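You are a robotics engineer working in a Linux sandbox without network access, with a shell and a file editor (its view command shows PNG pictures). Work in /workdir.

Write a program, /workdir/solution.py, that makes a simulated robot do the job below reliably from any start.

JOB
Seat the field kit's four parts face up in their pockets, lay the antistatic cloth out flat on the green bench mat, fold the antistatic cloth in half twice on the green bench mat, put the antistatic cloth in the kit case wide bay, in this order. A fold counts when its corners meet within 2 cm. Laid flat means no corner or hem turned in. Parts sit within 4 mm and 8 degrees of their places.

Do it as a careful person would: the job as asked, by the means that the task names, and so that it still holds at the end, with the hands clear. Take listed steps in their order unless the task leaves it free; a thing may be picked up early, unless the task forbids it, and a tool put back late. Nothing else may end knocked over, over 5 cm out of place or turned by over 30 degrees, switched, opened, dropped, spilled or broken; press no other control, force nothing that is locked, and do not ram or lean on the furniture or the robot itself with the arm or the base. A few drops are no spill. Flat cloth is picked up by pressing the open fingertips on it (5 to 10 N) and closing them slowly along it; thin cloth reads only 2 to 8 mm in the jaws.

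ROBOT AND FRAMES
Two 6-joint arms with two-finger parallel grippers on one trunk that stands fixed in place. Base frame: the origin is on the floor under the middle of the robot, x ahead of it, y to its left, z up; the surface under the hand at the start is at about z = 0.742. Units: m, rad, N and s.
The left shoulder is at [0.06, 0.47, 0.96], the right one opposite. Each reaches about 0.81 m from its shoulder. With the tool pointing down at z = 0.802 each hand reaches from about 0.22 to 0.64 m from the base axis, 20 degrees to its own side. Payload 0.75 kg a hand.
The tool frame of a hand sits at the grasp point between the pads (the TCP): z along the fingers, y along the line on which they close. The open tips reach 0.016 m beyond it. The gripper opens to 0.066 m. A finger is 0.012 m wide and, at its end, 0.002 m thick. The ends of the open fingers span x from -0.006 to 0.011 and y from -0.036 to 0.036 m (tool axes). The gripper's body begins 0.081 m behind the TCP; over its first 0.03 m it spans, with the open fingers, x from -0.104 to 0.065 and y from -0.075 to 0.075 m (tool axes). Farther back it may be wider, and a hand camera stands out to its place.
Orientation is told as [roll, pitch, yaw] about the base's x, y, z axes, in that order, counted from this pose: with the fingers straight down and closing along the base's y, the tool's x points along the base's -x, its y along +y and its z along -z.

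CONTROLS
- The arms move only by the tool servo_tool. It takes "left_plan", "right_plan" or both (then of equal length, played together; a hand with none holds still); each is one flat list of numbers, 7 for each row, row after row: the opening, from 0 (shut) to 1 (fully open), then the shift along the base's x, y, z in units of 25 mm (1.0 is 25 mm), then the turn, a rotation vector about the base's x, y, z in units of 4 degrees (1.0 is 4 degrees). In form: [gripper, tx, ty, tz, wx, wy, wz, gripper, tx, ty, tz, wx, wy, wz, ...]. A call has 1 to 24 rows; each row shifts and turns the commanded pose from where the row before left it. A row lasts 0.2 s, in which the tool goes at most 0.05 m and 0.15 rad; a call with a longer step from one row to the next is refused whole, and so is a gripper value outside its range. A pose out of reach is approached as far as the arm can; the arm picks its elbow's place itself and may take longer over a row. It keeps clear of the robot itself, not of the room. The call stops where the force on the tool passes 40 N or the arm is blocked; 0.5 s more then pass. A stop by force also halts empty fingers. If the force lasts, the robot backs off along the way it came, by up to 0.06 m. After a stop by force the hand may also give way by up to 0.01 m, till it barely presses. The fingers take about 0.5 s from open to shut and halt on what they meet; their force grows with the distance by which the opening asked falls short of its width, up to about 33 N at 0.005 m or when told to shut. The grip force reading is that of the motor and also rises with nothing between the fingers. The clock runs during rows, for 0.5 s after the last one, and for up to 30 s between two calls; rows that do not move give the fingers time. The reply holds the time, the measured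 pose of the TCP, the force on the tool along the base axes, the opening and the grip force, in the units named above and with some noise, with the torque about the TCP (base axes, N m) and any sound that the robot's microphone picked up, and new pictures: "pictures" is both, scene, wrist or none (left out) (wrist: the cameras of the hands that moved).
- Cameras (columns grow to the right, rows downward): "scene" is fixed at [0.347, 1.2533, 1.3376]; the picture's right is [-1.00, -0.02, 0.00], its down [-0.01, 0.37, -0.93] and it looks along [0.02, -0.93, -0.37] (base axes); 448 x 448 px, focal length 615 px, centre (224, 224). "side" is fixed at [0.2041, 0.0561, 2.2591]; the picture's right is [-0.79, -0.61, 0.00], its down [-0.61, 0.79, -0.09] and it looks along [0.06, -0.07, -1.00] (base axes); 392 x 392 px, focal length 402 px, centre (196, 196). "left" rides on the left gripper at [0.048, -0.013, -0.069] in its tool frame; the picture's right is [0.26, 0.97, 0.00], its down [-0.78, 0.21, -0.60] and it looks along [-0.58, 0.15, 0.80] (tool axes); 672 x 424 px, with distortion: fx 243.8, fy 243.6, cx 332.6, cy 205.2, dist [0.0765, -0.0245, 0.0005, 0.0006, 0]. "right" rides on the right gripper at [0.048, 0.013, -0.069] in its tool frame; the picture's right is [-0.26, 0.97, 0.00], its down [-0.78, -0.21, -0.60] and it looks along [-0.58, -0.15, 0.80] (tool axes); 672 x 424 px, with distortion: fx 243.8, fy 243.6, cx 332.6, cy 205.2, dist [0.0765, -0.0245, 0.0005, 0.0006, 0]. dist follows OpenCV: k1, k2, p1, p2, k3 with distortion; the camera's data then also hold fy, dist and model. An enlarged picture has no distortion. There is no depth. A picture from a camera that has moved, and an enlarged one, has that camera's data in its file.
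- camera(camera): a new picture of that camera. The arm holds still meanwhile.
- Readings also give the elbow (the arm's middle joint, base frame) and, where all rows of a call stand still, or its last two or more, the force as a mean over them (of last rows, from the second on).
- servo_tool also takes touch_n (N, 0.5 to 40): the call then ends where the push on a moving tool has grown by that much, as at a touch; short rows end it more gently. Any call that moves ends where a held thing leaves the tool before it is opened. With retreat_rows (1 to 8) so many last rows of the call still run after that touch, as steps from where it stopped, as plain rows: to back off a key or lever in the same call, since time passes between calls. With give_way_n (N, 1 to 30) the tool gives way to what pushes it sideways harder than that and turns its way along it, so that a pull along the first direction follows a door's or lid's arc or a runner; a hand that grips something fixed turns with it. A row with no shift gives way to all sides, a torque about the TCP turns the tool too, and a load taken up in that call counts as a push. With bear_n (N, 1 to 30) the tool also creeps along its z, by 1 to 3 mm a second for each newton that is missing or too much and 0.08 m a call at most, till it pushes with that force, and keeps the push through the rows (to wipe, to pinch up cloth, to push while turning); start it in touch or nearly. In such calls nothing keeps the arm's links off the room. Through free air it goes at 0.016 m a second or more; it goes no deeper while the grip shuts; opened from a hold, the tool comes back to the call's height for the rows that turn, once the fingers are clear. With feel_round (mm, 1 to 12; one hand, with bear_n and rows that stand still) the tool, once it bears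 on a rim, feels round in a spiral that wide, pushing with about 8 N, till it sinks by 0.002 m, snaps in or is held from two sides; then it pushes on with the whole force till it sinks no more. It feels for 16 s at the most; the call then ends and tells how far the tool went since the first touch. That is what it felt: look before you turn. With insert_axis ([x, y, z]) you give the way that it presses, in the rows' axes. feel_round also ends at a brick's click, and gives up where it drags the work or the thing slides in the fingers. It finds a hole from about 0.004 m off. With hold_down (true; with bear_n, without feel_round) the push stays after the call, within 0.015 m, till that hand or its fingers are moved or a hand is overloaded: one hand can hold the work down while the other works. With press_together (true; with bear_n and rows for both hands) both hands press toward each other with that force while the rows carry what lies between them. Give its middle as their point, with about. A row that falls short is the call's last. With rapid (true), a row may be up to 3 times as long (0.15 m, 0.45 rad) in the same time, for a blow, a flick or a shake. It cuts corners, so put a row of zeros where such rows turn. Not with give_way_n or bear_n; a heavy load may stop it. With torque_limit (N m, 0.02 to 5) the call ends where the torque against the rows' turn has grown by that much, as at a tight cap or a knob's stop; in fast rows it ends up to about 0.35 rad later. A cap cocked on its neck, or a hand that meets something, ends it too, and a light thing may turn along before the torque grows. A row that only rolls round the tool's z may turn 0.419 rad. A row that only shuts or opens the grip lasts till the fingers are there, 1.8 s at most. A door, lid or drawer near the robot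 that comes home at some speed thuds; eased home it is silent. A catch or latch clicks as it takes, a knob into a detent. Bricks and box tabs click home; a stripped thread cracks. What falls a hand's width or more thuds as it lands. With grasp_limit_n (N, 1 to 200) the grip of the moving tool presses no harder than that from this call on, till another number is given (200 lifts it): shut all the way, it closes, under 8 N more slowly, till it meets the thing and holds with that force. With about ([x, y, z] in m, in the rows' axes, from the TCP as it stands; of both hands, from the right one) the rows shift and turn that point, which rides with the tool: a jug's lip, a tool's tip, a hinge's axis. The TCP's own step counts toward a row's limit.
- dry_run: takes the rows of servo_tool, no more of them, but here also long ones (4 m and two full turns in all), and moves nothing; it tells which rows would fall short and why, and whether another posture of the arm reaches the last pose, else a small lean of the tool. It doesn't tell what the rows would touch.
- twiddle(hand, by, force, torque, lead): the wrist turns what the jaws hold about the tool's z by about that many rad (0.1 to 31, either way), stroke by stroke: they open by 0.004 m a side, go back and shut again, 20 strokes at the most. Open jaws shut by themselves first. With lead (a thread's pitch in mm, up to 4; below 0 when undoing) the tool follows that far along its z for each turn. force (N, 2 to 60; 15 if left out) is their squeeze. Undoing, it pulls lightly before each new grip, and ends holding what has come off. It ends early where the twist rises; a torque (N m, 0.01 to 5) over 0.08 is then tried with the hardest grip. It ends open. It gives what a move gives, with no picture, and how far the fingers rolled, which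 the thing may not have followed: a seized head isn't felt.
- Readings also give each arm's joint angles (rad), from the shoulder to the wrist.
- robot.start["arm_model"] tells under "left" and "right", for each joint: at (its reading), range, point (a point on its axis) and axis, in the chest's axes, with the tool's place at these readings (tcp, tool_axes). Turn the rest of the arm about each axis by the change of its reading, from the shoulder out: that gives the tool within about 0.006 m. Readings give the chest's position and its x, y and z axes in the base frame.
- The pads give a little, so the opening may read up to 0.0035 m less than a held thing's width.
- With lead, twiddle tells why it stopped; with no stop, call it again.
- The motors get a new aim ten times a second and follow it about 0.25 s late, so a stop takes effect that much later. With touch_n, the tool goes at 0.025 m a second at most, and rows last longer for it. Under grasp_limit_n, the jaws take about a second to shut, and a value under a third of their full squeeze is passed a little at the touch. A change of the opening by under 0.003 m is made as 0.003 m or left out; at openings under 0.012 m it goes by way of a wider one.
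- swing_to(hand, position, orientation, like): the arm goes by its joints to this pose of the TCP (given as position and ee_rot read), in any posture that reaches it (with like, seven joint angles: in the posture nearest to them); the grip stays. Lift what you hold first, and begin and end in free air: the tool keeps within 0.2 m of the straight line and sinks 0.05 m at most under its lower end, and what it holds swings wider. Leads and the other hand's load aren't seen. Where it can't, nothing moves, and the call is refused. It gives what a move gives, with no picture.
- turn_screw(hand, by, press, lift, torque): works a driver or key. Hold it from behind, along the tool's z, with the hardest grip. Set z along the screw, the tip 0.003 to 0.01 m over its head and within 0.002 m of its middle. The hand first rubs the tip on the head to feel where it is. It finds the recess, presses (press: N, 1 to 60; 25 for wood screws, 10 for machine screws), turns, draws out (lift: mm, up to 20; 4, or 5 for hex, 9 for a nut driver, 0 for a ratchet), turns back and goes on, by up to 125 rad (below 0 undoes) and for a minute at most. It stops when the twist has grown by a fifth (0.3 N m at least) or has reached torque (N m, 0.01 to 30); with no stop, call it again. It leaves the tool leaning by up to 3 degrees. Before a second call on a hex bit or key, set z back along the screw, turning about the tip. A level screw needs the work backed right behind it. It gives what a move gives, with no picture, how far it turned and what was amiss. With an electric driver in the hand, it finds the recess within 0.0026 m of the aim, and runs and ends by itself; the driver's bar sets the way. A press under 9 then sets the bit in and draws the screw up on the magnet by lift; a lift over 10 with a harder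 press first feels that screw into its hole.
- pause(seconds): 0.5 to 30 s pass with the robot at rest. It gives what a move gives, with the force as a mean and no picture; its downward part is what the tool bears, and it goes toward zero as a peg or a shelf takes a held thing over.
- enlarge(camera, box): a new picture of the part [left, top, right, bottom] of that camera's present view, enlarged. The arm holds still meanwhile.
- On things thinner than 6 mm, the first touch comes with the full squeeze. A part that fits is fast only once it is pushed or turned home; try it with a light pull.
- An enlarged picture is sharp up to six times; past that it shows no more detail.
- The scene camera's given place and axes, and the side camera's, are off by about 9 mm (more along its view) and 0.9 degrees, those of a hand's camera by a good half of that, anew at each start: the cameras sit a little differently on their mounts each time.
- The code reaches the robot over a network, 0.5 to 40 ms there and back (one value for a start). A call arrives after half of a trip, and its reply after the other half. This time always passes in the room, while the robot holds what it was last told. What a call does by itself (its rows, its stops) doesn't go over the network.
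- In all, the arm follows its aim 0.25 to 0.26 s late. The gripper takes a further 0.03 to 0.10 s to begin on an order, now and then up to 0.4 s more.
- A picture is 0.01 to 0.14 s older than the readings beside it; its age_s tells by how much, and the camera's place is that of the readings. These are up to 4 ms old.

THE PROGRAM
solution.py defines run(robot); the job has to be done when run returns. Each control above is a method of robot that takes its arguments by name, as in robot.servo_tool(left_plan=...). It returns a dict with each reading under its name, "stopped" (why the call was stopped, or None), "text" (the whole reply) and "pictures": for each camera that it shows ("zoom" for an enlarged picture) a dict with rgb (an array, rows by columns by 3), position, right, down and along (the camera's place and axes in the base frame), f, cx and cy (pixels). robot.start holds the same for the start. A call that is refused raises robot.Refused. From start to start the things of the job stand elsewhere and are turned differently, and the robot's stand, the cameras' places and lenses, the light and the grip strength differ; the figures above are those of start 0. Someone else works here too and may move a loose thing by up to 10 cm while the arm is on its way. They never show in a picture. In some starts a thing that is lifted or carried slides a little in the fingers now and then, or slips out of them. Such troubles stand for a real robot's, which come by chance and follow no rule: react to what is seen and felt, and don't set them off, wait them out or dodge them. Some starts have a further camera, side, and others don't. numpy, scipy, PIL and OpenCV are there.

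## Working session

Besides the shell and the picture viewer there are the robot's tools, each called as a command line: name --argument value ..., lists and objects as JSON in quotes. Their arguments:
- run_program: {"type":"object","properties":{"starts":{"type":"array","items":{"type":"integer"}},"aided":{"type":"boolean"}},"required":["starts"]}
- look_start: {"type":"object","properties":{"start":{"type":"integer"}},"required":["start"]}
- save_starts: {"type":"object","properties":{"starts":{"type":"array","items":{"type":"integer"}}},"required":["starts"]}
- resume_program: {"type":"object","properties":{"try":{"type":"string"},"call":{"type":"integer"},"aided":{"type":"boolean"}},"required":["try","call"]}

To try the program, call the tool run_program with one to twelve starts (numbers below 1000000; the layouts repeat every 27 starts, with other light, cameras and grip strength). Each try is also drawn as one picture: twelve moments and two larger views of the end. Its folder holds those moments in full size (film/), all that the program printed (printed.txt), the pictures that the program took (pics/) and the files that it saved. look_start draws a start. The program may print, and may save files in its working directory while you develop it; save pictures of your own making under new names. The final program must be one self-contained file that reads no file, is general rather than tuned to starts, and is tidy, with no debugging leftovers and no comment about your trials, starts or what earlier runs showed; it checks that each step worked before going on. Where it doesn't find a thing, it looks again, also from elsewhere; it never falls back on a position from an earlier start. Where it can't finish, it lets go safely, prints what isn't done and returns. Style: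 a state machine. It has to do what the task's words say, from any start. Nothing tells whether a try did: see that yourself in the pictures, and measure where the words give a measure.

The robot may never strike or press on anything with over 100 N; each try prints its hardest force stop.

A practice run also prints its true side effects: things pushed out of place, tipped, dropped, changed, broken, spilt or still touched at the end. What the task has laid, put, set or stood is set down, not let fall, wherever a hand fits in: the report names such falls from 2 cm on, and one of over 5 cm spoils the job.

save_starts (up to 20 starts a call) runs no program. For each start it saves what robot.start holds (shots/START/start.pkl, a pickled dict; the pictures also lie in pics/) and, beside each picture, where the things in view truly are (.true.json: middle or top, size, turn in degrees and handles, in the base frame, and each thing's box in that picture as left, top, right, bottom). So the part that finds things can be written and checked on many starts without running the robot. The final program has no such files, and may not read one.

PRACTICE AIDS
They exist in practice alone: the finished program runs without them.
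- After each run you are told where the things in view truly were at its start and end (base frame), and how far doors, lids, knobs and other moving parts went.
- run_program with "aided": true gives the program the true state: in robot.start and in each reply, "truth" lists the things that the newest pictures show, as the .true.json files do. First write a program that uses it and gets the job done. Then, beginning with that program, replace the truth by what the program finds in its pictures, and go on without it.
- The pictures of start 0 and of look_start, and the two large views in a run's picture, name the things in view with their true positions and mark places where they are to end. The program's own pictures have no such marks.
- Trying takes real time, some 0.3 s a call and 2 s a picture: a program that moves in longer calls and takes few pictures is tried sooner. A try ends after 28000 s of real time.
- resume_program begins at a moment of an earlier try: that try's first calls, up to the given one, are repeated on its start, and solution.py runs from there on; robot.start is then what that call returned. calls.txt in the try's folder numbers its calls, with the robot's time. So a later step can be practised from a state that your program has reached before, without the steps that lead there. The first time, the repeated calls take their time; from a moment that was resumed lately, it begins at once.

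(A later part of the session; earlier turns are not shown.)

```bash
cd /workdir && cat src/70_fold.py src/dev_log.py src/dev_draw.py g5m.py g4m.py
```

```text
# ---------------------------------------------------------------- folding

def free_end(rig, mat, guess, width):
    """The cloth's end that lies on the mat, as a frame on the middle of its edge with x into the cloth."""
    chart, cloth, bench = chart_cloth([rig.look(arm) for arm in rig.arms], mat)
    cells = np.vstack([np.zeros((0, 2))] + [outline(patch) for patch in blobs(cloth, 200)])
    normals = outward(cloth, cells)
    bare = sample(bench.astype(float), cells + 4 * normals) > 0.5
    points, normals = chart.places(cells[bare] + 0.5 * normals[bare]), normals[bare][:, ::-1] @ guess.axes
    along, across = guess.to_local(points).T
    edge = (normals[:, 0] < -0.8) & (abs(along) < 0.07) & (abs(across) < width / 2 + 0.03)
    if edge.sum() < 30:
        raise Trouble("the cloth's free end isn't to be seen")
    sides = ((abs(normals[:, 1]) > 0.8) & (along < np.median(along[edge]) + 0.06)
             & (abs(normals[:, 1] * across - width / 2) < 0.05))

    def errors(x):
        local = Frame(*x[:3]).to_local(points)
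        return np.r_[local[edge, 0], abs(local[sides, 1]) - x[3] / 2, 3 * (x[3] - width), 0.05 * guess.to_local(x[:2])[1]]
    fit = least_squares(errors, np.r_[guess.numbers(), width], loss="soft_l1", f_scale=0.002).x
    log('end', fit, guess.numbers(), edge.sum(), (sides & (across > 0)).sum(), (sides & (across < 0)).sum(), K())
    tag('end'); seen(rig, None); draw([(Frame(*fit[:3]).to_base([0, s * fit[3] / 2]), fit[2] + np.pi / 2, 0.02) for s in (1, -1)] + [(fit[:2], fit[2], fit[3])])  # dev
    return Frame(*fit[:3]), fit[3]


def fold_once(rig, mat, shape):
    """Hangs the cloth from its near hem, lays the free half down and brings the hem back onto its end."""
    left, right = rig.arms
    corners = dict(zip(rig.arms, shape.corners()))
    along = unit(corners[left] - corners[right])
    held = take_up(rig, mat.level, {
        arm: [Pinch(shape.edge_near(corners[arm] - arm.side * X.inset1 * along)[0], -left_of(along), bite)
              for bite in (0.022, 0.028, 0.034)] for arm in rig.arms})
    if not held:
        raise Trouble("the hem can't be taken up")
    pair = Pair(rig, mat.level, held)
    off_middle = (pair.centre - (corners[left] + corners[right]) / 2) @ along
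    depth = CLOTH_SIDE - np.mean([pinch.depth for pinch in held.values()])
    place = Frame(mat.near + 0.03, np.clip(-0.14, mat.right + 0.19, mat.left - 0.195), 0)
    body = pair.centre - 0.08 * left_of(along)

    def station(forward, height, splay=(0.0, 0.0), pitch=0.0):
        return place.to_base([forward, 0]), height, np.pi / 2, (pitch, pitch), splay
    pair.carry([((pair.centre + body) / 2, 0.12, pair.angle), (body, 0.25, pair.angle), (body, depth + 0.03, pair.angle),
                station(-0.02, depth + 0.03)], 0.14)
    rig.grip({left: 0, right: 0}, 3)
    pair.carry([station(-0.02, depth + 0.005), station(0.06, depth - 0.035), station(0.195, 0.2, pitch=X.rev / 2), station(0.245, 0.115, pitch=X.rev),
                station(0.15, 0.125, (-0.1, -0.2))], 0.1)
    end, _ = free_end(rig, mat, place, CLOTH_SIDE - 0.002)
    goals = {arm: end.to_base([held[arm].depth + X.out1, off_middle + arm.side * pair.span / 2]) for arm in rig.arms}
    goal, angle, inward = (goals[left] + goals[right]) / 2, heading(goals[left] - goals[right]), direction(end.yaw)
    pitch = np.full(2, X.pitch1)
    pair.carry([(goal + 0.07 * inward, 0.085, angle, pitch / 2), (goal + 0.015 * inward, 0.035, angle, pitch)], 0.08)
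    pair.arrive(goal, 0.014, angle, pitch)
    log('placed', [(a.pose()[0] - at(goals[a], mat.level)) * 1e3 for a in rig.arms], [held[a].depth for a in rig.arms])
    let_go(rig, rig.arms, -inward)
    return end.to_base([CLOTH_SIDE / 4, 0])


def fold_again(rig, mat, shape):
    """Takes the strip's left end, tows the other end within reach of both hands and turns the first over onto it."""
    left, right = rig.arms
    near_left, near_right, far_right, far_left = shape.corners()
    along = unit(far_left - near_left)
    inward = -left_of(along)
    held = take_up(rig, mat.level, {right: [Pinch(shape.edge_near(near_left + X.inset2 * along)[0], inward, bite, 0.007, 0.3, X.creep, X.thick)
                                            for bite in (X.bite2, 0.036, 0.044)]}, 0.003)
    if not held:
        raise Trouble("the strip's open corner can't be taken up")
    rig.move({right: [within_reach(right, right.pose()[0], right.yaw, mat.level, [(-along, 0.4), (inward, 0.4)])]})
    peek(rig, right, 'R pinched')  # dev
    other = take_up(rig, mat.level, {left: [Pinch(shape.edge_near(far_left - 0.02 * along)[0], inward, bite, 0.007, 0, X.creep, X.thick)
                                            for bite in (X.bite2, 0.036, 0.044)]}, 0.003)
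    if not other:
        raise Trouble("the strip's closed corner can't be taken up")
    peek(rig, left, 'L pinched')  # dev
    held.update(other)
    pair = Pair(rig, mat.level, held)
    inset, depth = (held[right].held - near_left) @ along, CLOTH_SIDE - held[right].depth
    far_end = (near_right + far_right) / 2
    aside = (pair.centre - far_end) @ along
    tow = max(0.0, min(mat.left - 0.185, -0.1) - far_end[1])
    place, apart = Frame(*(far_end - tow * inward), heading(-inward)), (0.35, 0.35)

    def station(forward, height, splay=apart):
        return place.to_base([forward, -aside]), height, pair.angle, (0.0, 0.0), splay
    pair.carry([(pair.centre, 0.06, pair.angle, (0.0, 0.0), apart), station(depth - 0.6 * tow - 0.03, 0.13),
                station(depth - 0.05, 0.13), station(0.22, 0.14), station(0.15, 0.135, (0.7, 0.0))], 0.08)
    end, width = free_end(rig, mat, place, distance(far_right, near_right))
    goals = {right: end.to_base([held[right].depth + X.out2, width / 2 - inset])}
    goals[left] = end.to_base([held[left].depth + X.out2, width / 2 - inset - pair.span])
    goal, angle, inward = (goals[left] + goals[right]) / 2, heading(goals[left] - goals[right]), direction(end.yaw)
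    pitch = np.array([0.0, -0.6])
    pair.carry([(goal + 0.07 * inward, 0.095, angle, pitch / 2, apart), (goal + 0.015 * inward, 0.045, angle, pitch, apart)], 0.08)
    pair.arrive(goal, 0.02, angle, pitch, apart)
    log('placed', [(a.pose()[0] - at(goals[a], mat.level)) * 1e3 for a in rig.arms], [held[a].depth for a in rig.arms])
    peek(rig, right, 'placed'); scene_zoom(rig, at(goal, mat.level + 0.02), 0.3)  # dev
    for arm in rig.arms:
        let_go(rig, [arm], -inward)
    return end.to_base([CLOTH_SIDE / 4, 0])


import pickle, time
class Logged:
    def __init__(s,robot):
        s.robot=robot; s.start=robot.start; s.Refused=robot.Refused; s.log=[('start',{},robot.start,None)]; s.truth={}; s.f=open('log.txt','w'); s.upd(robot.start); s.t=0; s.t0=time.time()
    def upd(s,r):
        for t in r.get('truth',[]) or []: s.truth[t['name']]=t
    def __getattr__(s,name):
        def f(**kw):
            r=getattr(s.robot,name)(**kw); s.upd(r); s.t=r.get('time',s.t)
            s.log.append((name,kw,r,None))
            if r['stopped'] and 'as much as was asked' not in r['stopped']: s.say('STOP',r['stopped'][:200])
            return r
        return f
    def say(s,*a):
        with np.printoptions(precision=4,suppress=True,linewidth=200): print(len(s.log)-1,'t%.0f'%s.t,*[round(x,4) if isinstance(x,float) else x for x in a],file=s.f,flush=True)
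    def save(s,extra=None):
        s.say('real',time.time()-s.t0)
        out=[]
        for n,kw,r,_ in s.log:
            r=dict(r); r['pictures']={c:dict(p,rgb=cv2.imencode('.jpg',p['rgb'],[1,97,cv2.IMWRITE_JPEG_SAMPLING_FACTOR,cv2.IMWRITE_JPEG_SAMPLING_FACTOR_444])[1]) for c,p in (r.get('pictures') or {}).items()}; out.append((n,kw,r))
        pickle.dump((out,extra),open('log.pkl','wb'))


class X: rev=0.7; pitch1=0.6; thick=0.0048; inset1=0.025; out1=-0.003; inset2=0.035; bite2=0.03; creep=0.004; out2=0.0
def peek(rig,arm,what): rig.robot.camera(camera=arm.name); log('peek',what,K())
class W: k=0; tag='heap'; robot=None
def log(*a): W.robot.say(*a)
def tag(t): W.tag=t
def K(): return (np.array(W.robot.truth['antistatic cloth']['own_corners'])*1e3-[0,0,742]).round().astype(int).tolist() if 'antistatic cloth' in W.robot.truth else None
def spread():
    if not K(): return None
    k=np.array(K(),float); d=np.linalg.norm(k[:,None]-k,axis=-1); return np.sort(d[np.triu_indices(4,1)]).round().astype(int).tolist()
def charted(chart,rgb,mat): W.ch,W.im,W.mat=chart,np.clip(rgb,0,255).astype(np.uint8),mat
def seen(rig,sh):
    t=W.robot.truth.get('antistatic cloth'); W.title=W.tag+(' %.2f'%sh.cover if sh else '')
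    if t:
        for p in t['own_corners']: cv2.circle(W.im,tuple(W.ch.cells(p).round().astype(int).tolist()),3,(0,0,255),-1)
        W.title+=' %.2f'%t['lies_open']
    if sh: log('SEEN',W.k+1,W.title,K(),[(round(np.degrees(t.angle))) for t in sh.tips])
    W.k+=1; draw()
def draw(marks=()):
    if not hasattr(W,'title'): return
    for p,line,o in marks:
        n=direction(line+np.pi/2)*o/2; cv2.line(W.im,*[tuple(W.ch.cells(q).round().astype(int).tolist()) for q in (p-n,p+n)],(255,255,0),2)
    y0=int(W.ch.cells([0,W.mat.centre[1]-0.5])[0]); im=W.im[20:380,max(y0,0):y0+510][::-1,::-1].copy(); cv2.putText(im,W.title,(5,28),0,1.0,(255,0,0),2)
    cv2.imwrite('m%02d.png'%W.k,im[:,:,::-1])
def zoom(rig,a,p,size):
    v=rig.look(a); px=v.pixels(at(p,0.745)); r=size/2*243/np.linalg.norm(at(p,0.745)-v.position)
    if v.inside(px,5): rig.robot.enlarge(camera=a.name,box=[int(max(px[0]-r*1.58,0)),int(max(px[1]-r,0)),int(min(px[0]+r*1.58,671)),int(min(px[1]+r,423))])
def scene_zoom(rig,p,size):
    pic=rig.robot.start['pictures']['scene']; ax=np.array([pic['right'],pic['down'],pic['along']]); l=ax@(p-np.array(pic['position'])); c=l[:2]/l[2]*pic['f']+[pic['cx'],pic['cy']]; r=size/2*pic['f']/l[2]
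    rig.robot.enlarge(camera='scene',box=[int(max(c[0]-r,0)),int(max(c[1]-r,0)),int(min(c[0]+r,447)),int(min(c[1]+r,447))])
def saved(rig,mat): W.robot.save(dict({a.name:(a.offsets,a.mount,a.gains,a.fingers) for a in rig.arms},mat=None if mat is None else [*mat.numbers(),mat.level]))
def guarded(body,resume=False):
    def run(robot):
        import traceback
        W.robot=robot=Logged(robot); W.hist=[]; W.mat=None; rig=None
        try:
            if resume: rig,mat=resumed(robot)
            else: rig=Rig(robot); mat=survey(rig); log('mat',mat.numbers(),mat.level)
            W.mat=mat; body(rig,mat)
        except Exception as e: log(traceback.format_exc()); W.hist.append('EXC '+repr(e)[:90])
        print(robot.t,*W.hist); saved(rig,W.mat)
    return run
def flatten(rig,mat,good=None):
    guess=mat.centre+[-0.03,-0.35]; sp=Spreader(rig,mat)
    for k in range(16):
        sh=see_cloth(rig,mat,guess); W.hist.append(W.title[0]+W.title[-3:])
        try:
            if sh.cover>0.8 and lies_flat(sh,mat): log('FLAT'); return sh
            guess=sp.step(sh)
        except Trouble as e: log('TROUBLE',e); W.hist.append('TROUBLE'); put_cloth_down(rig,mat); guess=mat.centre
def folds(rig,mat,sh):
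    guess=fold_once(rig,mat,sh); tag('fold1'); sh=see_cloth(rig,mat,guess); c=sh.corners(); W.hist.append(spread()[:2]); log('FOLD1',spread(),c.round(4).tolist()); scene_zoom(rig,at(c[0],mat.level),0.15)
    guess=fold_again(rig,mat,sh); tag('fold2'); sh=see_cloth(rig,mat,guess); c=sh.corners(); W.hist.append(spread()); log('FOLD2',spread(),c.round(4).tolist()); zoom(rig,rig.right,sh.centre,0.25); scene_zoom(rig,at(sh.centre,mat.level+0.02),0.3)
def body(rig,mat):
    rng=np.random.default_rng(int(abs(sum(W.robot.start['left_position']))*1e5)); L,R=rig.arms
    sh=flatten(rig,mat)
    if not sh: return
    V=list(itertools.product((0,1.2),range(3))); 
    for i in rng.permutation(6):
        rev,fin=V[i]; inset=float(rng.choice([0.025,0.05])); k0=np.array(K()); near=np.argsort(k0[:,0])[:2]
        c=dict(zip(rig.arms,sh.corners())); u=unit(c[L]-c[R]); v=-left_of(u)
        held=take_up(rig,mat.level,{a:[Pinch(sh.edge_near(c[a]-a.side*inset*u)[0],v,b) for b in(0.024,0.028,0.034)] for a in rig.arms})
        if not held: continue
        P=Pair(rig,mat.level,held); goal=np.mean([p.edge+p.depth*v for p in held.values()],0); pitch,h=[(0,0.012),(0.6,0.014),(0.5,0.03)][fin]; pitch=np.full(2,pitch)
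        P.carry([(goal+0.03*v,0.08,P.angle),(goal+0.11*v,0.15,P.angle,(rev*0.8,rev*0.8))],0.12); rig.grip({L:0,R:0},3)
        P.carry([(goal+0.05*v,0.085,P.angle,pitch),(goal+0.015*v,0.04,P.angle,pitch)],0.1); P.arrive(goal+v*0.004*(fin==2),h,P.angle,pitch); let_go(rig,rig.arms,-v)
        tag('t%d%d'%(rev,fin)); sh=see_cloth(rig,mat,sh.centre); k=np.array(K())
        log('VAR',[rev,fin,inset,k0[near,2].tolist(),k[near,2].tolist(),((k-k0)[near,:2]@v).round().tolist(),sh.cover.round(2).item()])
    folds(rig,mat,sh)
run=guarded(body)
def body(rig,mat):
    sh=see_cloth(rig,mat,mat.centre+[-0.1,0]); c=sh.corners(); scene_zoom(rig,at(c[0],mat.level),0.15); scene_zoom(rig,at(c[1],mat.level),0.15); log(K())
    R=rig.right
    for p in c[:2]:
        ax=tool_axes(R.bearing(p),0.8); rig.travel({R:within_reach(R,at(p-0.09*direction(R.bearing(p)-0.3),mat.level+0.08),R.bearing(p),mat.level,[(-direction(R.bearing(p)),0.6)])}); zoom(rig,R,p,0.12)
    sh=see_cloth(rig,mat,sh.centre)
    guess=fold_again(rig,mat,sh); tag('fold2'); sh=see_cloth(rig,mat,guess); c=sh.corners(); W.hist.append(spread()); log('FOLD2',spread(),c.tolist()); zoom(rig,rig.right,sh.centre,0.25); scene_zoom(rig,at(sh.centre,mat.level+0.02),0.3)
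run=guarded(body,True)
```

```bash
cd /workdir && ls runs | grep -E '^03[0-3]' | tr '\n' ' '; for d in runs/033_*; do echo $d; grep -A14 'FOLD1' $d/log.txt | cut -c1-150 | grep -vE 'File|^ |Traceback'; done | head -90
```

```text
030_start11 030_start12 030_start15 030_start16 030_start17 030_start18 030_start19 030_start3 030_start4 030_start5 031_start4 032_start17 033_start1 033_start11 033_start13 033_start15 033_start17 033_start21 033_start22 033_start4 runs/033_start1
676 t798 FOLD1 [20, 31, 305, 314, 322, 332] [[0.385, 0.0794], [0.3325, -0.252], [0.4892, -0.2703], [0.5261, 0.0653]]
689 t814 slid right -0.0035 0.0257 0.019
691 t816 P right scoop 0.03 tilt 0.71 0.0026 OK
705 t830 slid right -0.0014 0.0268 0.022
707 t832 P right scoop 0.036 tilt 0.66 0.0029 OK
720 t846 slid right -0.0026 0.0301 0.026
722 t848 P right scoop 0.044 tilt 0.61 0.0101 OK
724 t850 peek R pinched [[405, 13, 16], [356, -243, 2], [328, -256, 1], [440, 15, 11]]
724 t850 no pose
runs/033_start11
469 t533 FOLD1 [2, 10, 330, 330, 333, 333] [[0.2987, 0.052], [0.2982, -0.2809], [0.4715, -0.2806], [0.4632, 0.0634]]
479 t544 STOP stopped in row 2 (right hand): the held thing left the tool; the commanded pose is now the measured one
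483 t549 slid right -0.0002 0.0181 0.0185
485 t551 P right scoop 0.03 tilt 0.33 0.005 OK
487 t553 peek R pinched [[301, 35, 24], [310, 14, 47], [299, -278, 14], [297, -278, 13]]
499 t567 STOP stopped in row 2 (left hand): the held thing left the tool; the commanded pose is now the measured one
500 t568 slid left -0.0003 0.0222 0.0185
502 t570 P left scoop 0.03 tilt 0.13 0.0025 OK
518 t587 STOP stopped in row 2 (left hand): the held thing left the tool; the commanded pose is now the measured one
519 t588 slid left 0.0029 0.0244 0.0215
521 t590 P left scoop 0.036 tilt 0.11 0.0022 OK
534 t602 STOP stopped in row 2 (left hand): the held thing left the tool; the commanded pose is now the measured one
537 t606 STOP stopped in row 2 (left hand): the held thing left the tool; the commanded pose is now the measured one
539 t608 slid left 0.0026 0.0275 0.0255
541 t611 P left scoop 0.044 tilt 0.09 0.0022 OK
runs/033_start13
456 t516 FOLD1 [15, 102, 284, 299, 312, 325] [[0.3101, 0.0659], [0.2821, -0.2536], [0.4513, -0.2626], [0.4704, 0.079]]
469 t530 STOP stopped in row 2 (right hand): the held thing left the tool; the commanded pose is now the measured one
473 t533 slid right 0.0024 0.0159 0.0185
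475 t536 P right scoop 0.03 tilt 0.33 0.0022 OK
490 t550 STOP stopped in row 2 (right hand): the held thing left the tool; the commanded pose is now the measured one
491 t551 slid right -0.0025 0.0183 0.0215
493 t554 P right scoop 0.036 tilt 0.32 0.0022 OK
510 t570 slid right -0.0014 0.0292 0.0255
512 t572 P right scoop 0.044 tilt 0.31 0.002 OK
runs/033_start15
601 t699 FOLD1 [6, 8, 340, 341, 342, 343] [[0.2924, 0.0335], [0.2925, -0.3051], [0.4604, -0.2992], [0.4602, 0.0364]]
612 t711 STOP stopped in row 2 (right hand): the held thing left the tool; the commanded pose is now the measured one
614 t713 STOP stopped in row 2 (right hand): the held thing left the tool; the commanded pose is now the measured one
615 t714 slid right 0.0023 0.0113 0.0185
617 t717 P right scoop 0.03 tilt 0.33 0.0024 OK
630 t730 STOP stopped in row 2 (right hand): the held thing left the tool; the commanded pose is now the measured one
631 t731 slid right -0.0012 0.0201 0.0215
633 t734 P right scoop 0.036 tilt 0.32 0.0031 OK
635 t735 peek R pinched [[300, -304, 1], [297, -300, 10], [303, -15, 51], [316, -11, 53]]
647 t748 STOP stopped in row 2 (left hand): the held thing left the tool; the commanded pose is now the measured one
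649 t750 slid left 0.0048 0.0204 0.0185
651 t753 P left scoop 0.03 tilt 0.16 0.0024 OK
665 t768 STOP stopped in row 2 (left hand): the held thing left the tool; the commanded pose is now the measured one
666 t769 slid left 0.0027 0.0223 0.0215
668 t771 P left scoop 0.036 tilt 0.15 0.0022 OK
runs/033_start17
430 t483 FOLD1 [9, 18, 331, 332, 340, 341] [[0.3029, 0.0553], [0.2914, -0.2777], [0.4612, -0.2863], [0.4717, 0.0594]]
446 t500 STOP stopped in row 2 (right hand): the held thing left the tool; the commanded pose is now the measured one
447 t502 slid right -0.0052 0.0176 0.0185
449 t504 P right scoop 0.03 tilt 0.33 0.0021 OK
463 t518 slid right -0.0044 0.0233 0.0215
465 t520 P right scoop 0.036 tilt 0.32 0.0031 OK
467 t522 peek R pinched [[310, 20, 27], [315, 10, 32], [282, -274, 9], [286, -276, 1]]
480 t537 slid left -0.0001 0.0219 0.0185
482 t539 P left scoop 0.03 tilt 0.13 0.002 OK
499 t556 slid left 0.0029 0.0266 0.0215
501 t558 P left scoop 0.036 tilt 0.12 0.002 OK
516 t574 slid left 0.0015 0.0297 0.0255
518 t576 P left scoop 0.044 tilt 0.11 0.0018 OK
runs/033_start21
<run_path>.Trouble: the hem can't be taken up

629 t692 real 1097.6849
runs/033_start22
773 t885 FOLD1 [4, 16, 330, 334, 336, 340] [[0.3019, 0.0492], [0.3129, -0.2815], [0.4848, -0.2794], [0.468, 0.0638]]
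783 t896 STOP stopped in row 2 (right hand): the held thing left the tool; the commanded pose is now the measured one
787 t900 slid right -0.0003 0.0172 0.0185
789 t902 P right scoop 0.03 tilt 0.33 0.0109 OK
791 t904 peek R pinched [[316, -290, 11], [308, 32, 10], [301, 19, 24], [316, -286, 11]]
802 t917 slid left 0.0015 0.0213 0.0185
804 t919 P left scoop 0.03 tilt 0.13 0.0026 OK
820 t934 STOP stopped in row 2 (left hand): the held thing left the tool; the commanded pose is now the measured one
821 t935 slid left 0.0006 0.0248 0.0215
823 t937 P left scoop 0.036 tilt 0.11 0.0032 OK
824 t937 peek L pinched [[316, -290, 11], [314, 39, 9], [302, 19, 29], [316, -286, 10]]
829 t944 end [ 0.4052 -0.1139  1.6116  0.1705] [ 0.383  -0.1007  1.6588] 108 34 9 [[319, -120, 6], [456, 65, 32], [293, 51, 133], [321, -116, 6]]
835 t951 placed [array([-1.3207, -0.3874, 22.1983]), array([ 0.4041, -1.1546, 18.9167])] [np.float64(0.03662431760148217), np.float64(0.02970061477795
836 t951 peek placed [[319, -120, 7], [457, 36, 24], [305, -97, 32], [321, -116, 7]]
852 t964 SEEN 25 fold2 0.24 0.26 [[319, -121, 3], [457, 36, 24], [308, -111, 33], [320, -117, 4]] [94, 102, 103, 104]
runs/033_start4
456 t525 FOLD1 [13, 19, 317, 327, 335, 345] [[0.3686, 0.0641], [0.2925, -0.255], [0.4687, -0.2767], [0.5128, 0.0705]]
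471 t541 STOP stopped in row 2 (right hand): the held thing left the tool; the commanded pose is now the measured one
473 t543 slid right 0.0039 0.0152 0.0185
```

```bash
cd /workdir && cat f2.py; cat dev.py; cat mkres.py; grep -n -B3 -A8 -E 'TROUBLE|STOP' runs/033_start22/log.txt | cut -c1-220 | head -70
```

```text
def cloth_chart(views, low, high, z):
    chart = Chart(low, high, z, 0.0015); votes = weights = shown_rgb = 0
    for view in views:
        rgb, shown = chart.draw(view); mask, bright = cloth_mask(rgb); sight = chart.points - view.position
        weight = shrink(shown & (bright > 40), 3) * (sight[..., 2] / np.linalg.norm(sight, axis=-1)) ** 12
        votes, weights, shown_rgb = votes + weight * mask, weights + weight, shown_rgb + weight[..., None] * rgb
    W.im=np.clip(shown_rgb/(weights[...,None]+1e-20),0,255).astype(np.uint8); W.ch=chart
    return chart, votes > 0.5 * weights + 1e-20, weights > 0
def laid_end(rig, guess, width):
    """Frame of the free end: x into the cloth, origin in the middle of the hem."""
    views=[rig.look(a) for a in rig.arms]
    chart,mask,known=cloth_chart(views,(0.18,-0.8),(0.82,0.25),W.z+0.002)
    mask=blobs(grow(shrink(mask,2),2),500)[0]; cells=outline(mask); normals=outward(mask,cells)
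    keep=sample(known.astype(float),cells+4*normals)>0.99
    pts=chart.places(cells[keep]+0.5*normals[keep]); normals=normals[keep][:,::-1]@guess.axes; local=guess.to_local(pts)
    hem=(normals[:,0]<-0.8)&(abs(local[:,0])<0.07)&(abs(local[:,1])<width/2+0.03); side=(abs(normals[:,1])>0.8)&(local[:,0]<np.median(local[hem,0])+0.07)&(abs(normals[:,1]*local[:,1]-width/2)<0.05)
    def errors(x):
        f=Frame(*x[:3]); return np.r_[f.to_local(pts[hem])[:,0],abs(f.to_local(pts[side])[:,1])-x[3]/2,x[3]-width,0.05*guess.to_local(x[:2])[1]]
    fit=least_squares(errors,np.r_[guess.numbers(),width],loss='soft_l1',f_scale=0.002); f=Frame(*fit.x[:3])
    log('end',fit.x,guess.numbers(),hem.sum(),(side&(local[:,1]>0)).sum(),(side&(local[:,1]<0)).sum(),np.median(abs(fit.fun)),K(rig.robot))
    W.k+=1; W.tag='end'; draw([(f.to_base([0,s*fit.x[3]/2]),f.yaw+np.pi/2,0.02) for s in(1,-1)]+[(f.centre,f.yaw,fit.x[3])])
    return f,fit.x[3]

def put_on(rig,P,end,w,offsets,pitch,splay,h,order):
    L,R=rig.arms; n=direction(end.yaw); base=P.poses(end.centre,h,end.yaw+np.pi/2)
    lat={R:-(w/2-offsets[R][1])}; lat[L]=lat[R]+P.span
    if w>0.3: m=(offsets[R][1]-offsets[L][1])/2; lat={a:m+a.side*P.span/2 for a in rig.arms}
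    goal={a:end.to_base([offsets[a][0],lat[a]]) for a in rig.arms}; c=(goal[L]+goal[R])/2; a2=P.angle+wrap(heading(goal[L]-goal[R])-P.angle)
    P.carry([(c+0.07*n,0.085,a2,np.array(pitch)/2,splay),(c+0.015*n,0.035,a2,pitch,splay)],0.08)
    g=P.poses(c,h,a2,pitch,splay); rig.move({a:[g[a]] for a in g},0.05); rig.settle(g,0.002,3)
    log('placed',[(a.pose()[0]-at(goal[a],W.z))*1e3 for a in rig.arms],K(rig.robot)); scene_zoom(rig,at(c,W.z+0.02),0.3)
    for A in order:
        for a in A: a.opening=0.03
        rig.move({a:[(a.pose()[0]-0.012*at(n,0),a.pose()[1])] for a in A},0.03); rig.grip({a:0.03 for a in A},1,pictures='wrist')
        rig.move({a:[(a.pose()[0]+at(-0.025*n,0.06),a.pose()[1])] for a in A},0.1)
def offsets_of(held,corner,u,v): return {a:((held[a].held-corner[a])@v,abs((held[a].held-corner[a])@u)) for a in held}
def spread(k):
    k=np.array(k,float); d=np.linalg.norm(k[:,None]-k,axis=-1); return np.sort(d[np.triu_indices(4,1)]).round().astype(int).tolist()
def fold1(rig):
    L,R=rig.arms; near=W.mat.centre[0]-MAT_HALF[0]; left=W.mat.centre[1]+MAT_HALF[1]
    sh=look_cloth(rig,'flat',W.mat.centre+[-0.05,0]); nl,nr,fr,fl=quad(sh); log('quad',nl,nr,fr,fl)
    u=unit(nl-nr); v=np.array([u[1],-u[0]]); corner={L:nl,R:nr}
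    held=take_up(rig,W.z,{a:[Pinch.at_edge(corner[a]-a.side*u*0.05,v,b) for b in(0.028,0.034,0.04)] for a in rig.arms},9)
    off=offsets_of(held,corner,u,v); log('off',list(off.values())); place=Frame(near+0.025,min(left-0.195,-0.14),0)
    P=Pair(rig,W.z); P.span=np.linalg.norm(held[L].held-held[R].held); D=SIDE-np.mean([o[0] for o in off.values()]); a0=P.angle; a1=np.pi/2
    def st(s,h,sp=(0,0)): return place.to_base([s,0]),h,a1,(0,0),sp
    body=P.centre+0.08*v
    P.carry([((P.centre+body)/2,0.12,a0),(body,0.25,a0),(body,D+0.03,a0),st(-0.02,D+0.03)],0.14)
    rig.grip({L:0,R:0},3); log('hung',L.gap,R.gap,K(rig.robot),L.pose()[0],R.pose()[0])
    P.carry([st(-0.02,D+0.005),st(0.06,D-0.035),st(0.195,0.2),st(0.235,0.115),st(0.15,0.125,(-0.1,-0.35))],0.1); rig.grip({L:0,R:0},2)
    end,w=laid_end(rig,place,SIDE-0.002)
    put_on(rig,P,end,w,off,(0,0),(0,0),0.014,[rig.arms]); print('fold1',K(rig.robot),spread(K(rig.robot)))
def fold2(rig):
    L,R=rig.arms; near=W.mat.centre[0]-MAT_HALF[0]; left=W.mat.centre[1]+MAT_HALF[1]
    sh=look_cloth(rig,'fold1',W.mat.centre+[-0.1,0]); nl,nr,fr,fl=quad(sh); log('quad',nl,nr,fr,fl,spread(K(rig.robot))); zoom(rig,R,nl,0.2)
    u=unit(fl-nl); v=np.array([u[1],-u[0]]); corner={L:fl,R:nl}; width=np.linalg.norm(fl-nl)
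    held=take_up(rig,W.z,{R:[Pinch.at_edge(nl+u*0.04,v,b,lean=0.3) for b in(0.036,0.044)]},8)
    p=R.pose(); rig.move({R:[within_reach(R,at(held[R].held,p[0][2]),R.yaw,W.z,[(-u,0.4),(v,0.4)])]},pictures='wrist')
    held.update(take_up(rig,W.z,{L:[Pinch.at_edge(fl-u*0.018,v,b) for b in(0.034,0.044)]},8))
    off=offsets_of(held,corner,u,v); log('off',list(off.values()))
    P=Pair(rig,W.z); P.span=np.linalg.norm(held[L].held-held[R].held); a0=heading(u); D=SIDE-0.036; c0=(held[L].held+held[R].held)/2
    e0=(nr+fr)/2; tow=max(0,min(left-0.185,-0.1)-e0[1]); e1=e0-tow*v; side=(c0-e0)@u; sp=(0.35,0.35)
    def st(s,h,sp=sp,x=0): return e1-v*s+u*(side+x),h,a0,(0,0),sp
    P.carry([(c0,0.06,a0,(0,0),sp),st(D-tow*0.6-0.03,0.13),st(D-0.05,0.13)],0.08); log('towed',K(rig.robot),e1); scene_zoom(rig,at(e1-0.15*v,W.z+0.06),0.35)
    P.carry([st(0.22,0.14),st(0.15,0.135,(0.7,0.0),-0.01)],0.08); rig.grip({L:0,R:0},2)
    end,w=laid_end(rig,Frame(*e1,heading(-v)),np.linalg.norm(fr-nr))
    end=Frame(*end.centre,end.yaw); n=direction(end.yaw); kc=end.to_base([0,w/2]); a2=end.yaw-np.pi/2
    goal={R:end.to_base([off[R][0],w/2-off[R][1]])}; goal[L]=goal[R]+direction(a2)*P.span; c=(goal[L]+goal[R])/2; pit=np.array([0.0,-0.6])
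    P.carry([(c+0.07*n,0.095,a2,pit/2,sp),(c+0.015*n,0.045,a2,pit,sp)],0.08)
    g=P.poses(c,0.02,a2,pit,sp); rig.move({a:[g[a]] for a in g},0.05); rig.settle(g,0.002,3)
    log('placed',[(a.pose()[0]-at(goal[a],W.z))*1e3 for a in rig.arms],K(rig.robot)); scene_zoom(rig,at(c,W.z+0.02),0.3)
    for a in (L,R):
        a.opening=0.03; rig.move({a:[(a.pose()[0]-0.012*at(n,0),a.pose()[1])]},0.03); rig.grip({a:0.03},1,pictures='wrist')
        rig.move({a:[(a.pose()[0]+at(-0.015*n*(a is R),0.06),a.pose()[1])]},0.1)
    sh=look_cloth(rig,'fold2',W.mat.centre+[-0.05,0.0]); zoom(rig,R,sh.centre,0.3); scene_zoom(rig,at(sh.centre,W.z+0.02),0.3); print('fold2',K(rig.robot),spread(K(rig.robot)))
import glob,pickle,sys
exec(''.join(open(f).read() for f in sorted(glob.glob('/workdir/src/[0-9]*.py'))))
np.set_printoptions(suppress=True,precision=4,linewidth=170)
class FakeRobot:
    def __init__(s,start): s.start=start
def load(run):
    L,extra=pickle.load(open(glob.glob(f'/workdir/runs/{run}')[0]+'/log.pkl','rb'))
    for n,kw,r in L:
        for p in r['pictures'].values(): p['rgb']=cv2.imdecode(p['rgb'],1)
    st=L[0][2]
    if 'arm_model' not in st or 'left' not in st['pictures'] or 'right' not in st['pictures']: st=pickle.load(open('/workdir/shots/%s/start.pkl'%run.split('start')[1],'rb'))
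    rig=Rig(FakeRobot(st))
    for a in rig.arms:
        if extra and a.name in extra: a.offsets,a.mount,a.gains=extra[a.name][:3]; a.fingers=(list(extra[a.name])+[None])[3]
    V={i:getattr(rig,kw['camera']).view(list(r['pictures'].values())[0]) for i,(n,kw,r) in enumerate(L) if n in('camera','enlarge') and kw['camera'] in('left','right')}
    return L,rig,V,extra
def ortho(v,x0,x1,y0,y1,z,res):
    X,Y=np.meshgrid(np.arange(x1,x0,-res),np.arange(y1,y0,-res),indexing='ij')
    px=v.pixels(np.stack([X,Y,np.full_like(X,z)],-1)).astype(np.float32)
    return np.clip(cv2.remap(v.rgb,px[...,0],px[...,1],cv2.INTER_CUBIC),0,255).astype(np.uint8)
def show(ims,cols,out='/workdir/v/a.png',sc=1):
    h=max(i.shape[0] for i in ims); w=max(i.shape[1] for i in ims)
    ims=[cv2.copyMakeBorder(np.clip(i,0,255).astype(np.uint8),0,h-i.shape[0]+2,0,w-i.shape[1]+2,0) for i in ims]
    while len(ims)%cols: ims.append(np.zeros_like(ims[0]))
    m=np.vstack([np.hstack(ims[r:r+cols]) for r in range(0,len(ims),cols)])[:,:,::-1]
    cv2.imwrite(out,m if sc==1 else cv2.resize(m,None,fx=sc,fy=sc,interpolation=cv2.INTER_AREA))

def calls(L,rig,ids,arms=('left','right')):
    for i in ids:
        n,kw,r=L[i]
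        if 'left_position' not in r: print(i,n); continue
        for a in rig.arms:
            if a.name in arms:
                a.read(r); p,ax=a.pose(); plan=kw.get(a.name+'_plan')
                print(i,n[:5],a.name[0],'rows',len(plan)//7 if plan else 0,'tip',p,'tilt %.2f'%np.arccos(-ax[2,2]),'q',a.joints[:3].round(2),'F',np.array(r[a.name+'_force']),'gap',a.gap,{k:v for k,v in kw.items() if 'plan' not in k},(r['stopped'] or '')[:30])
from dev import *
import base64,zlib
D=[]
for name in sys.argv[1:]:
    L,rig,V,extra=load(name)
    st={k:v for k,v in L[0][2].items() if k not in('text','truth')}; st['pictures']={c:{k:(v.tolist() if hasattr(v,'tolist') else v) for k,v in p.items() if k!='rgb'} for c,p in st['pictures'].items()}
    keys=np.array([[r['time'],*r['left_position'],*r['right_position']] for n,kw,r in L if 'left_position' in r],np.float32)
    D.append((name,keys,st,extra['mat'],{a.name:(a.offsets,a.mount,a.gains,np.packbits(a.fingers).tobytes(),a.fingers.shape) for a in rig.arms},{k:v for k,v in extra.items() if k not in('left','right','mat')}))
    print(name,[(i,n[0]) for i,(n,kw,r) in enumerate(L)][-6:])
open('res.py','w').write('''
def resumed(robot):
    import base64,zlib
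    D=pickle.loads(zlib.decompress(base64.b64decode(%r)))
    r=robot.pause(seconds=0.5); key=np.array([r['time'],*r['left_position'],*r['right_position']])
    W.name,_,robot.start,m,A,W.more=min(D,key=lambda d:(abs(d[1]-key)@[0.001,1,1,1,1,1,1]).min()); rig=Rig(robot); log('resumed',W.name)
    for a in rig.arms:
        a.offsets,a.mount,a.gains,f,sh=A[a.name]; a.fingers=np.unpackbits(np.frombuffer(f,np.uint8))[:sh[0]*sh[1]].reshape(sh)>0
        a.read(r); a.opening=FULL_OPENING if a.gap>0.06 else (0 if a.gap<0.01 else a.gap)
    return rig,Mat(*m)
'''%base64.b64encode(zlib.compress(pickle.dumps(D))))
16-147 t168 slid right 0.0005 0.0172 0.017
17-149 t171 P right scoop 0.028 tilt 0.06 0.0019 OK
18-165 t192 SEEN 5 drag 0.29 0.32 [[404, 96, 27], [374, -175, 4], [479, -211, 1], [416, -198, 4]] [93, 102, 118, 119]
19:177 t206 STOP stopped in row 2 (left hand): the held thing left the tool; the commanded pose is now the measured one
20-179 t208 slid left 0.0019 0.0162 0.017
21-179 t208 slid right -0.003 0.008 0.013
22-181 t210 P left scoop 0.028 tilt 0.06 0.0019 OK
23-181 t210 P right scoop 0.02 tilt 0.08 0.0016 OK
24-196 t230 SEEN 6 kite 0.43 0.44 [[565, 90, 6], [355, -118, 6], [562, -198, 31], [366, -124, 15]] [62, 126, 130]
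25-209 t244 slid right -0.0007 0.0141 0.017
26-211 t246 P right scoop 0.028 tilt 0.06 0.0019 OK
27-227 t268 SEEN 7 drag 0.32 0.35 [[487, -296, 18], [438, -131, 5], [452, 104, 1], [440, -205, 20]] [94, 101, 104, 128, 137]
28-240 t282 slid right 0.0001 0.0583 0.017
29-242 t284 P right scoop 0.028 tilt 0.06 0.001 fail
30:254 t296 STOP stopped in row 2 (right hand): the force on the tool passed its limit at 40 N (the readings are from after the stop); the commanded pose is now the measured one
31-256 t299 slid right 0.0002 0.0206 0.024
32-258 t301 P right scoop 0.042 tilt 0.04 0.0 fail
33-273 t315 slid right -0.0003 -0.0021 0.02
34-275 t318 P right ridge 0.052 tilt 0.00 0.0 fail
35-287 t327 SEEN 8 drag 0.30 0.33 [[470, -238, 35], [438, -131, 5], [452, 104, 1], [440, -204, 20]] [93, 95, 103, 135, 138]
36:295 t337 STOP stopped in row 2 (right hand): the held thing left the tool; the commanded pose is now the measured one
37:297 t340 STOP stopped in row 2 (right hand): the held thing left the tool; the commanded pose is now the measured one
38-298 t341 slid right -0.0014 0.0079 0.017
39-300 t343 P right scoop 0.028 tilt 0.06 0.0022 OK
40-316 t364 SEEN 9 drag 0.32 0.34 [[359, 64, 1], [407, -221, 27], [513, -285, 1], [425, -123, 10]] [89, 107, 108, 113, 126, 143]
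41:326 t379 STOP stopped in row 2 (left hand): the held thing left the tool; the commanded pose is now the measured one
42-327 t380 slid left 0.0008 0.018 0.017
43-327 t380 slid right -0.001 0.0088 0.013
44-329 t382 P left scoop 0.028 tilt 0.06 0.0026 OK
45-329 t382 P right scoop 0.02 tilt 0.08 0.0 fail
46-340 t392 slid right -0.0016 0.0146 0.017
47-342 t394 P right scoop 0.028 tilt 0.06 0.0026 OK
48-357 t414 SEEN 10 kite 0.52 0.54 [[543, 154, -1], [361, -120, 1], [507, -287, 1], [383, 24, 15]] [68, 89, 98, 98, 116, 119]
49:363 t422 STOP stopped in row 1 (left hand): the force on the tool passed its limit at 41 N (the readings are from after the stop); the commanded pose is now the measured one
50:366 t426 STOP stopped in row 2 (right hand): the held thing left the tool; the commanded pose is now the measured one
51:369 t430 STOP stopped in row 2 (right hand): the held thing left the tool; the commanded pose is now the measured one
52-370 t431 slid left 0.009 0.0157 0.017
53-370 t431 slid right 0.0024 0.0124 0.013
54-372 t433 P left scoop 0.028 tilt 0.12 0.0 fail
55-372 t433 P right scoop 0.02 tilt 0.08 0.0026 OK
56:385 t446 STOP stopped in row 2 (left hand): the force on the tool passed its limit at 40 N (the readings are from after the stop); the commanded pose is now the measured one
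57-386 t447 slid left 0.0017 0.0085 0.024
58:388 t449 STOP stopped in row 3 (left hand): the force on the tool passed its limit at 40 N (the readings are from after the stop); the commanded pose is now the measured one
59-388 t449 P left scoop 0.042 tilt 0.11 0.009 OK
60:389 t450 STOP stopped in row 3 (left hand): the force on the tool passed its limit at 40 N (the readings are from after the stop); the commanded pose is now the measured one
61:389 t450 TROUBLE carrying the cloth: stopped in row 3 (left hand): the force on the tool passed its limit at 40 N (the readings are from after the stop); the commanded pose is now the measured one
62-403 t462 SEEN 11 kite 0.42 0.44 [[529, 122, 18], [399, -143, 1], [461, -236, 1], [381, -17, 14]] [105, 111, 112, 115, 134, 135]
63-415 t476 slid right -0.0005 0.0132 0.017
64-417 t478 P right scoop 0.028 tilt 0.06 0.0019 OK
65-433 t499 SEEN 12 drag 0.37 0.39 [[388, -313, -1], [361, -119, 1], [349, 101, 1], [409, -218, 1]] [100, 103, 103, 124, 136]
66:445 t513 STOP stopped in row 2 (right hand): the held thing left the tool; the commanded pose is now the measured one
67:446 t514 STOP stopped in row 2 (right hand): the held thing left the tool; the commanded pose is now the measured one
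68-448 t517 slid left -0.0046 0.0122 0.017
69-448 t517 slid right -0.0002 0.0074 0.013
70-450 t519 P left scoop 0.028 tilt 0.06 0.0016 OK
71-450 t519 P right scoop 0.02 tilt 0.08 0.0026 OK
72-465 t539 SEEN 13 kite 0.73 0.74 [[478, -280, 8], [464, -117, 5], [554, 135, 1], [290, -58, 1]] [102, 115, 119, 131, 139]
73:477 t553 STOP stopped in row 2 (right hand): the held thing left the tool; the commanded pose is now the measured one
74-479 t555 slid left 0.003 0.014 0.013
75-479 t555 slid right 0.0011 0.0075 0.013
76-481 t558 P left scoop 0.02 tilt 0.17 0.0016 OK
77-481 t558 P right scoop 0.02 tilt 0.08 0.0019 OK
78-496 t580 SEEN 14 hem 0.94 0.96 [[283, -245, 10], [284, 79, 13], [620, 99, 3], [611, -226, 13]] [93, 98, 109, 111]
79-496 t580 flat? 0.9389 [0.3335 0.3321 0.3328 0.3383] 0.0084 -0.01
80:508 t594 STOP stopped in row 2 (right hand): the held thing left the tool; the commanded pose is now the measured one
81:510 t597 STOP stopped in row 2 (left hand): the held thing left the tool; the commanded pose is now the measured one
82-511 t598 slid left -0.0055 0.006 0.0144
83-511 t598 slid right -0.0018 0.0055 0.0133
84-513 t600 P left scoop 0.02 tilt 0.70 0.0019 OK
85-513 t600 P right scoop 0.02 tilt 0.55 0.0019 OK
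```

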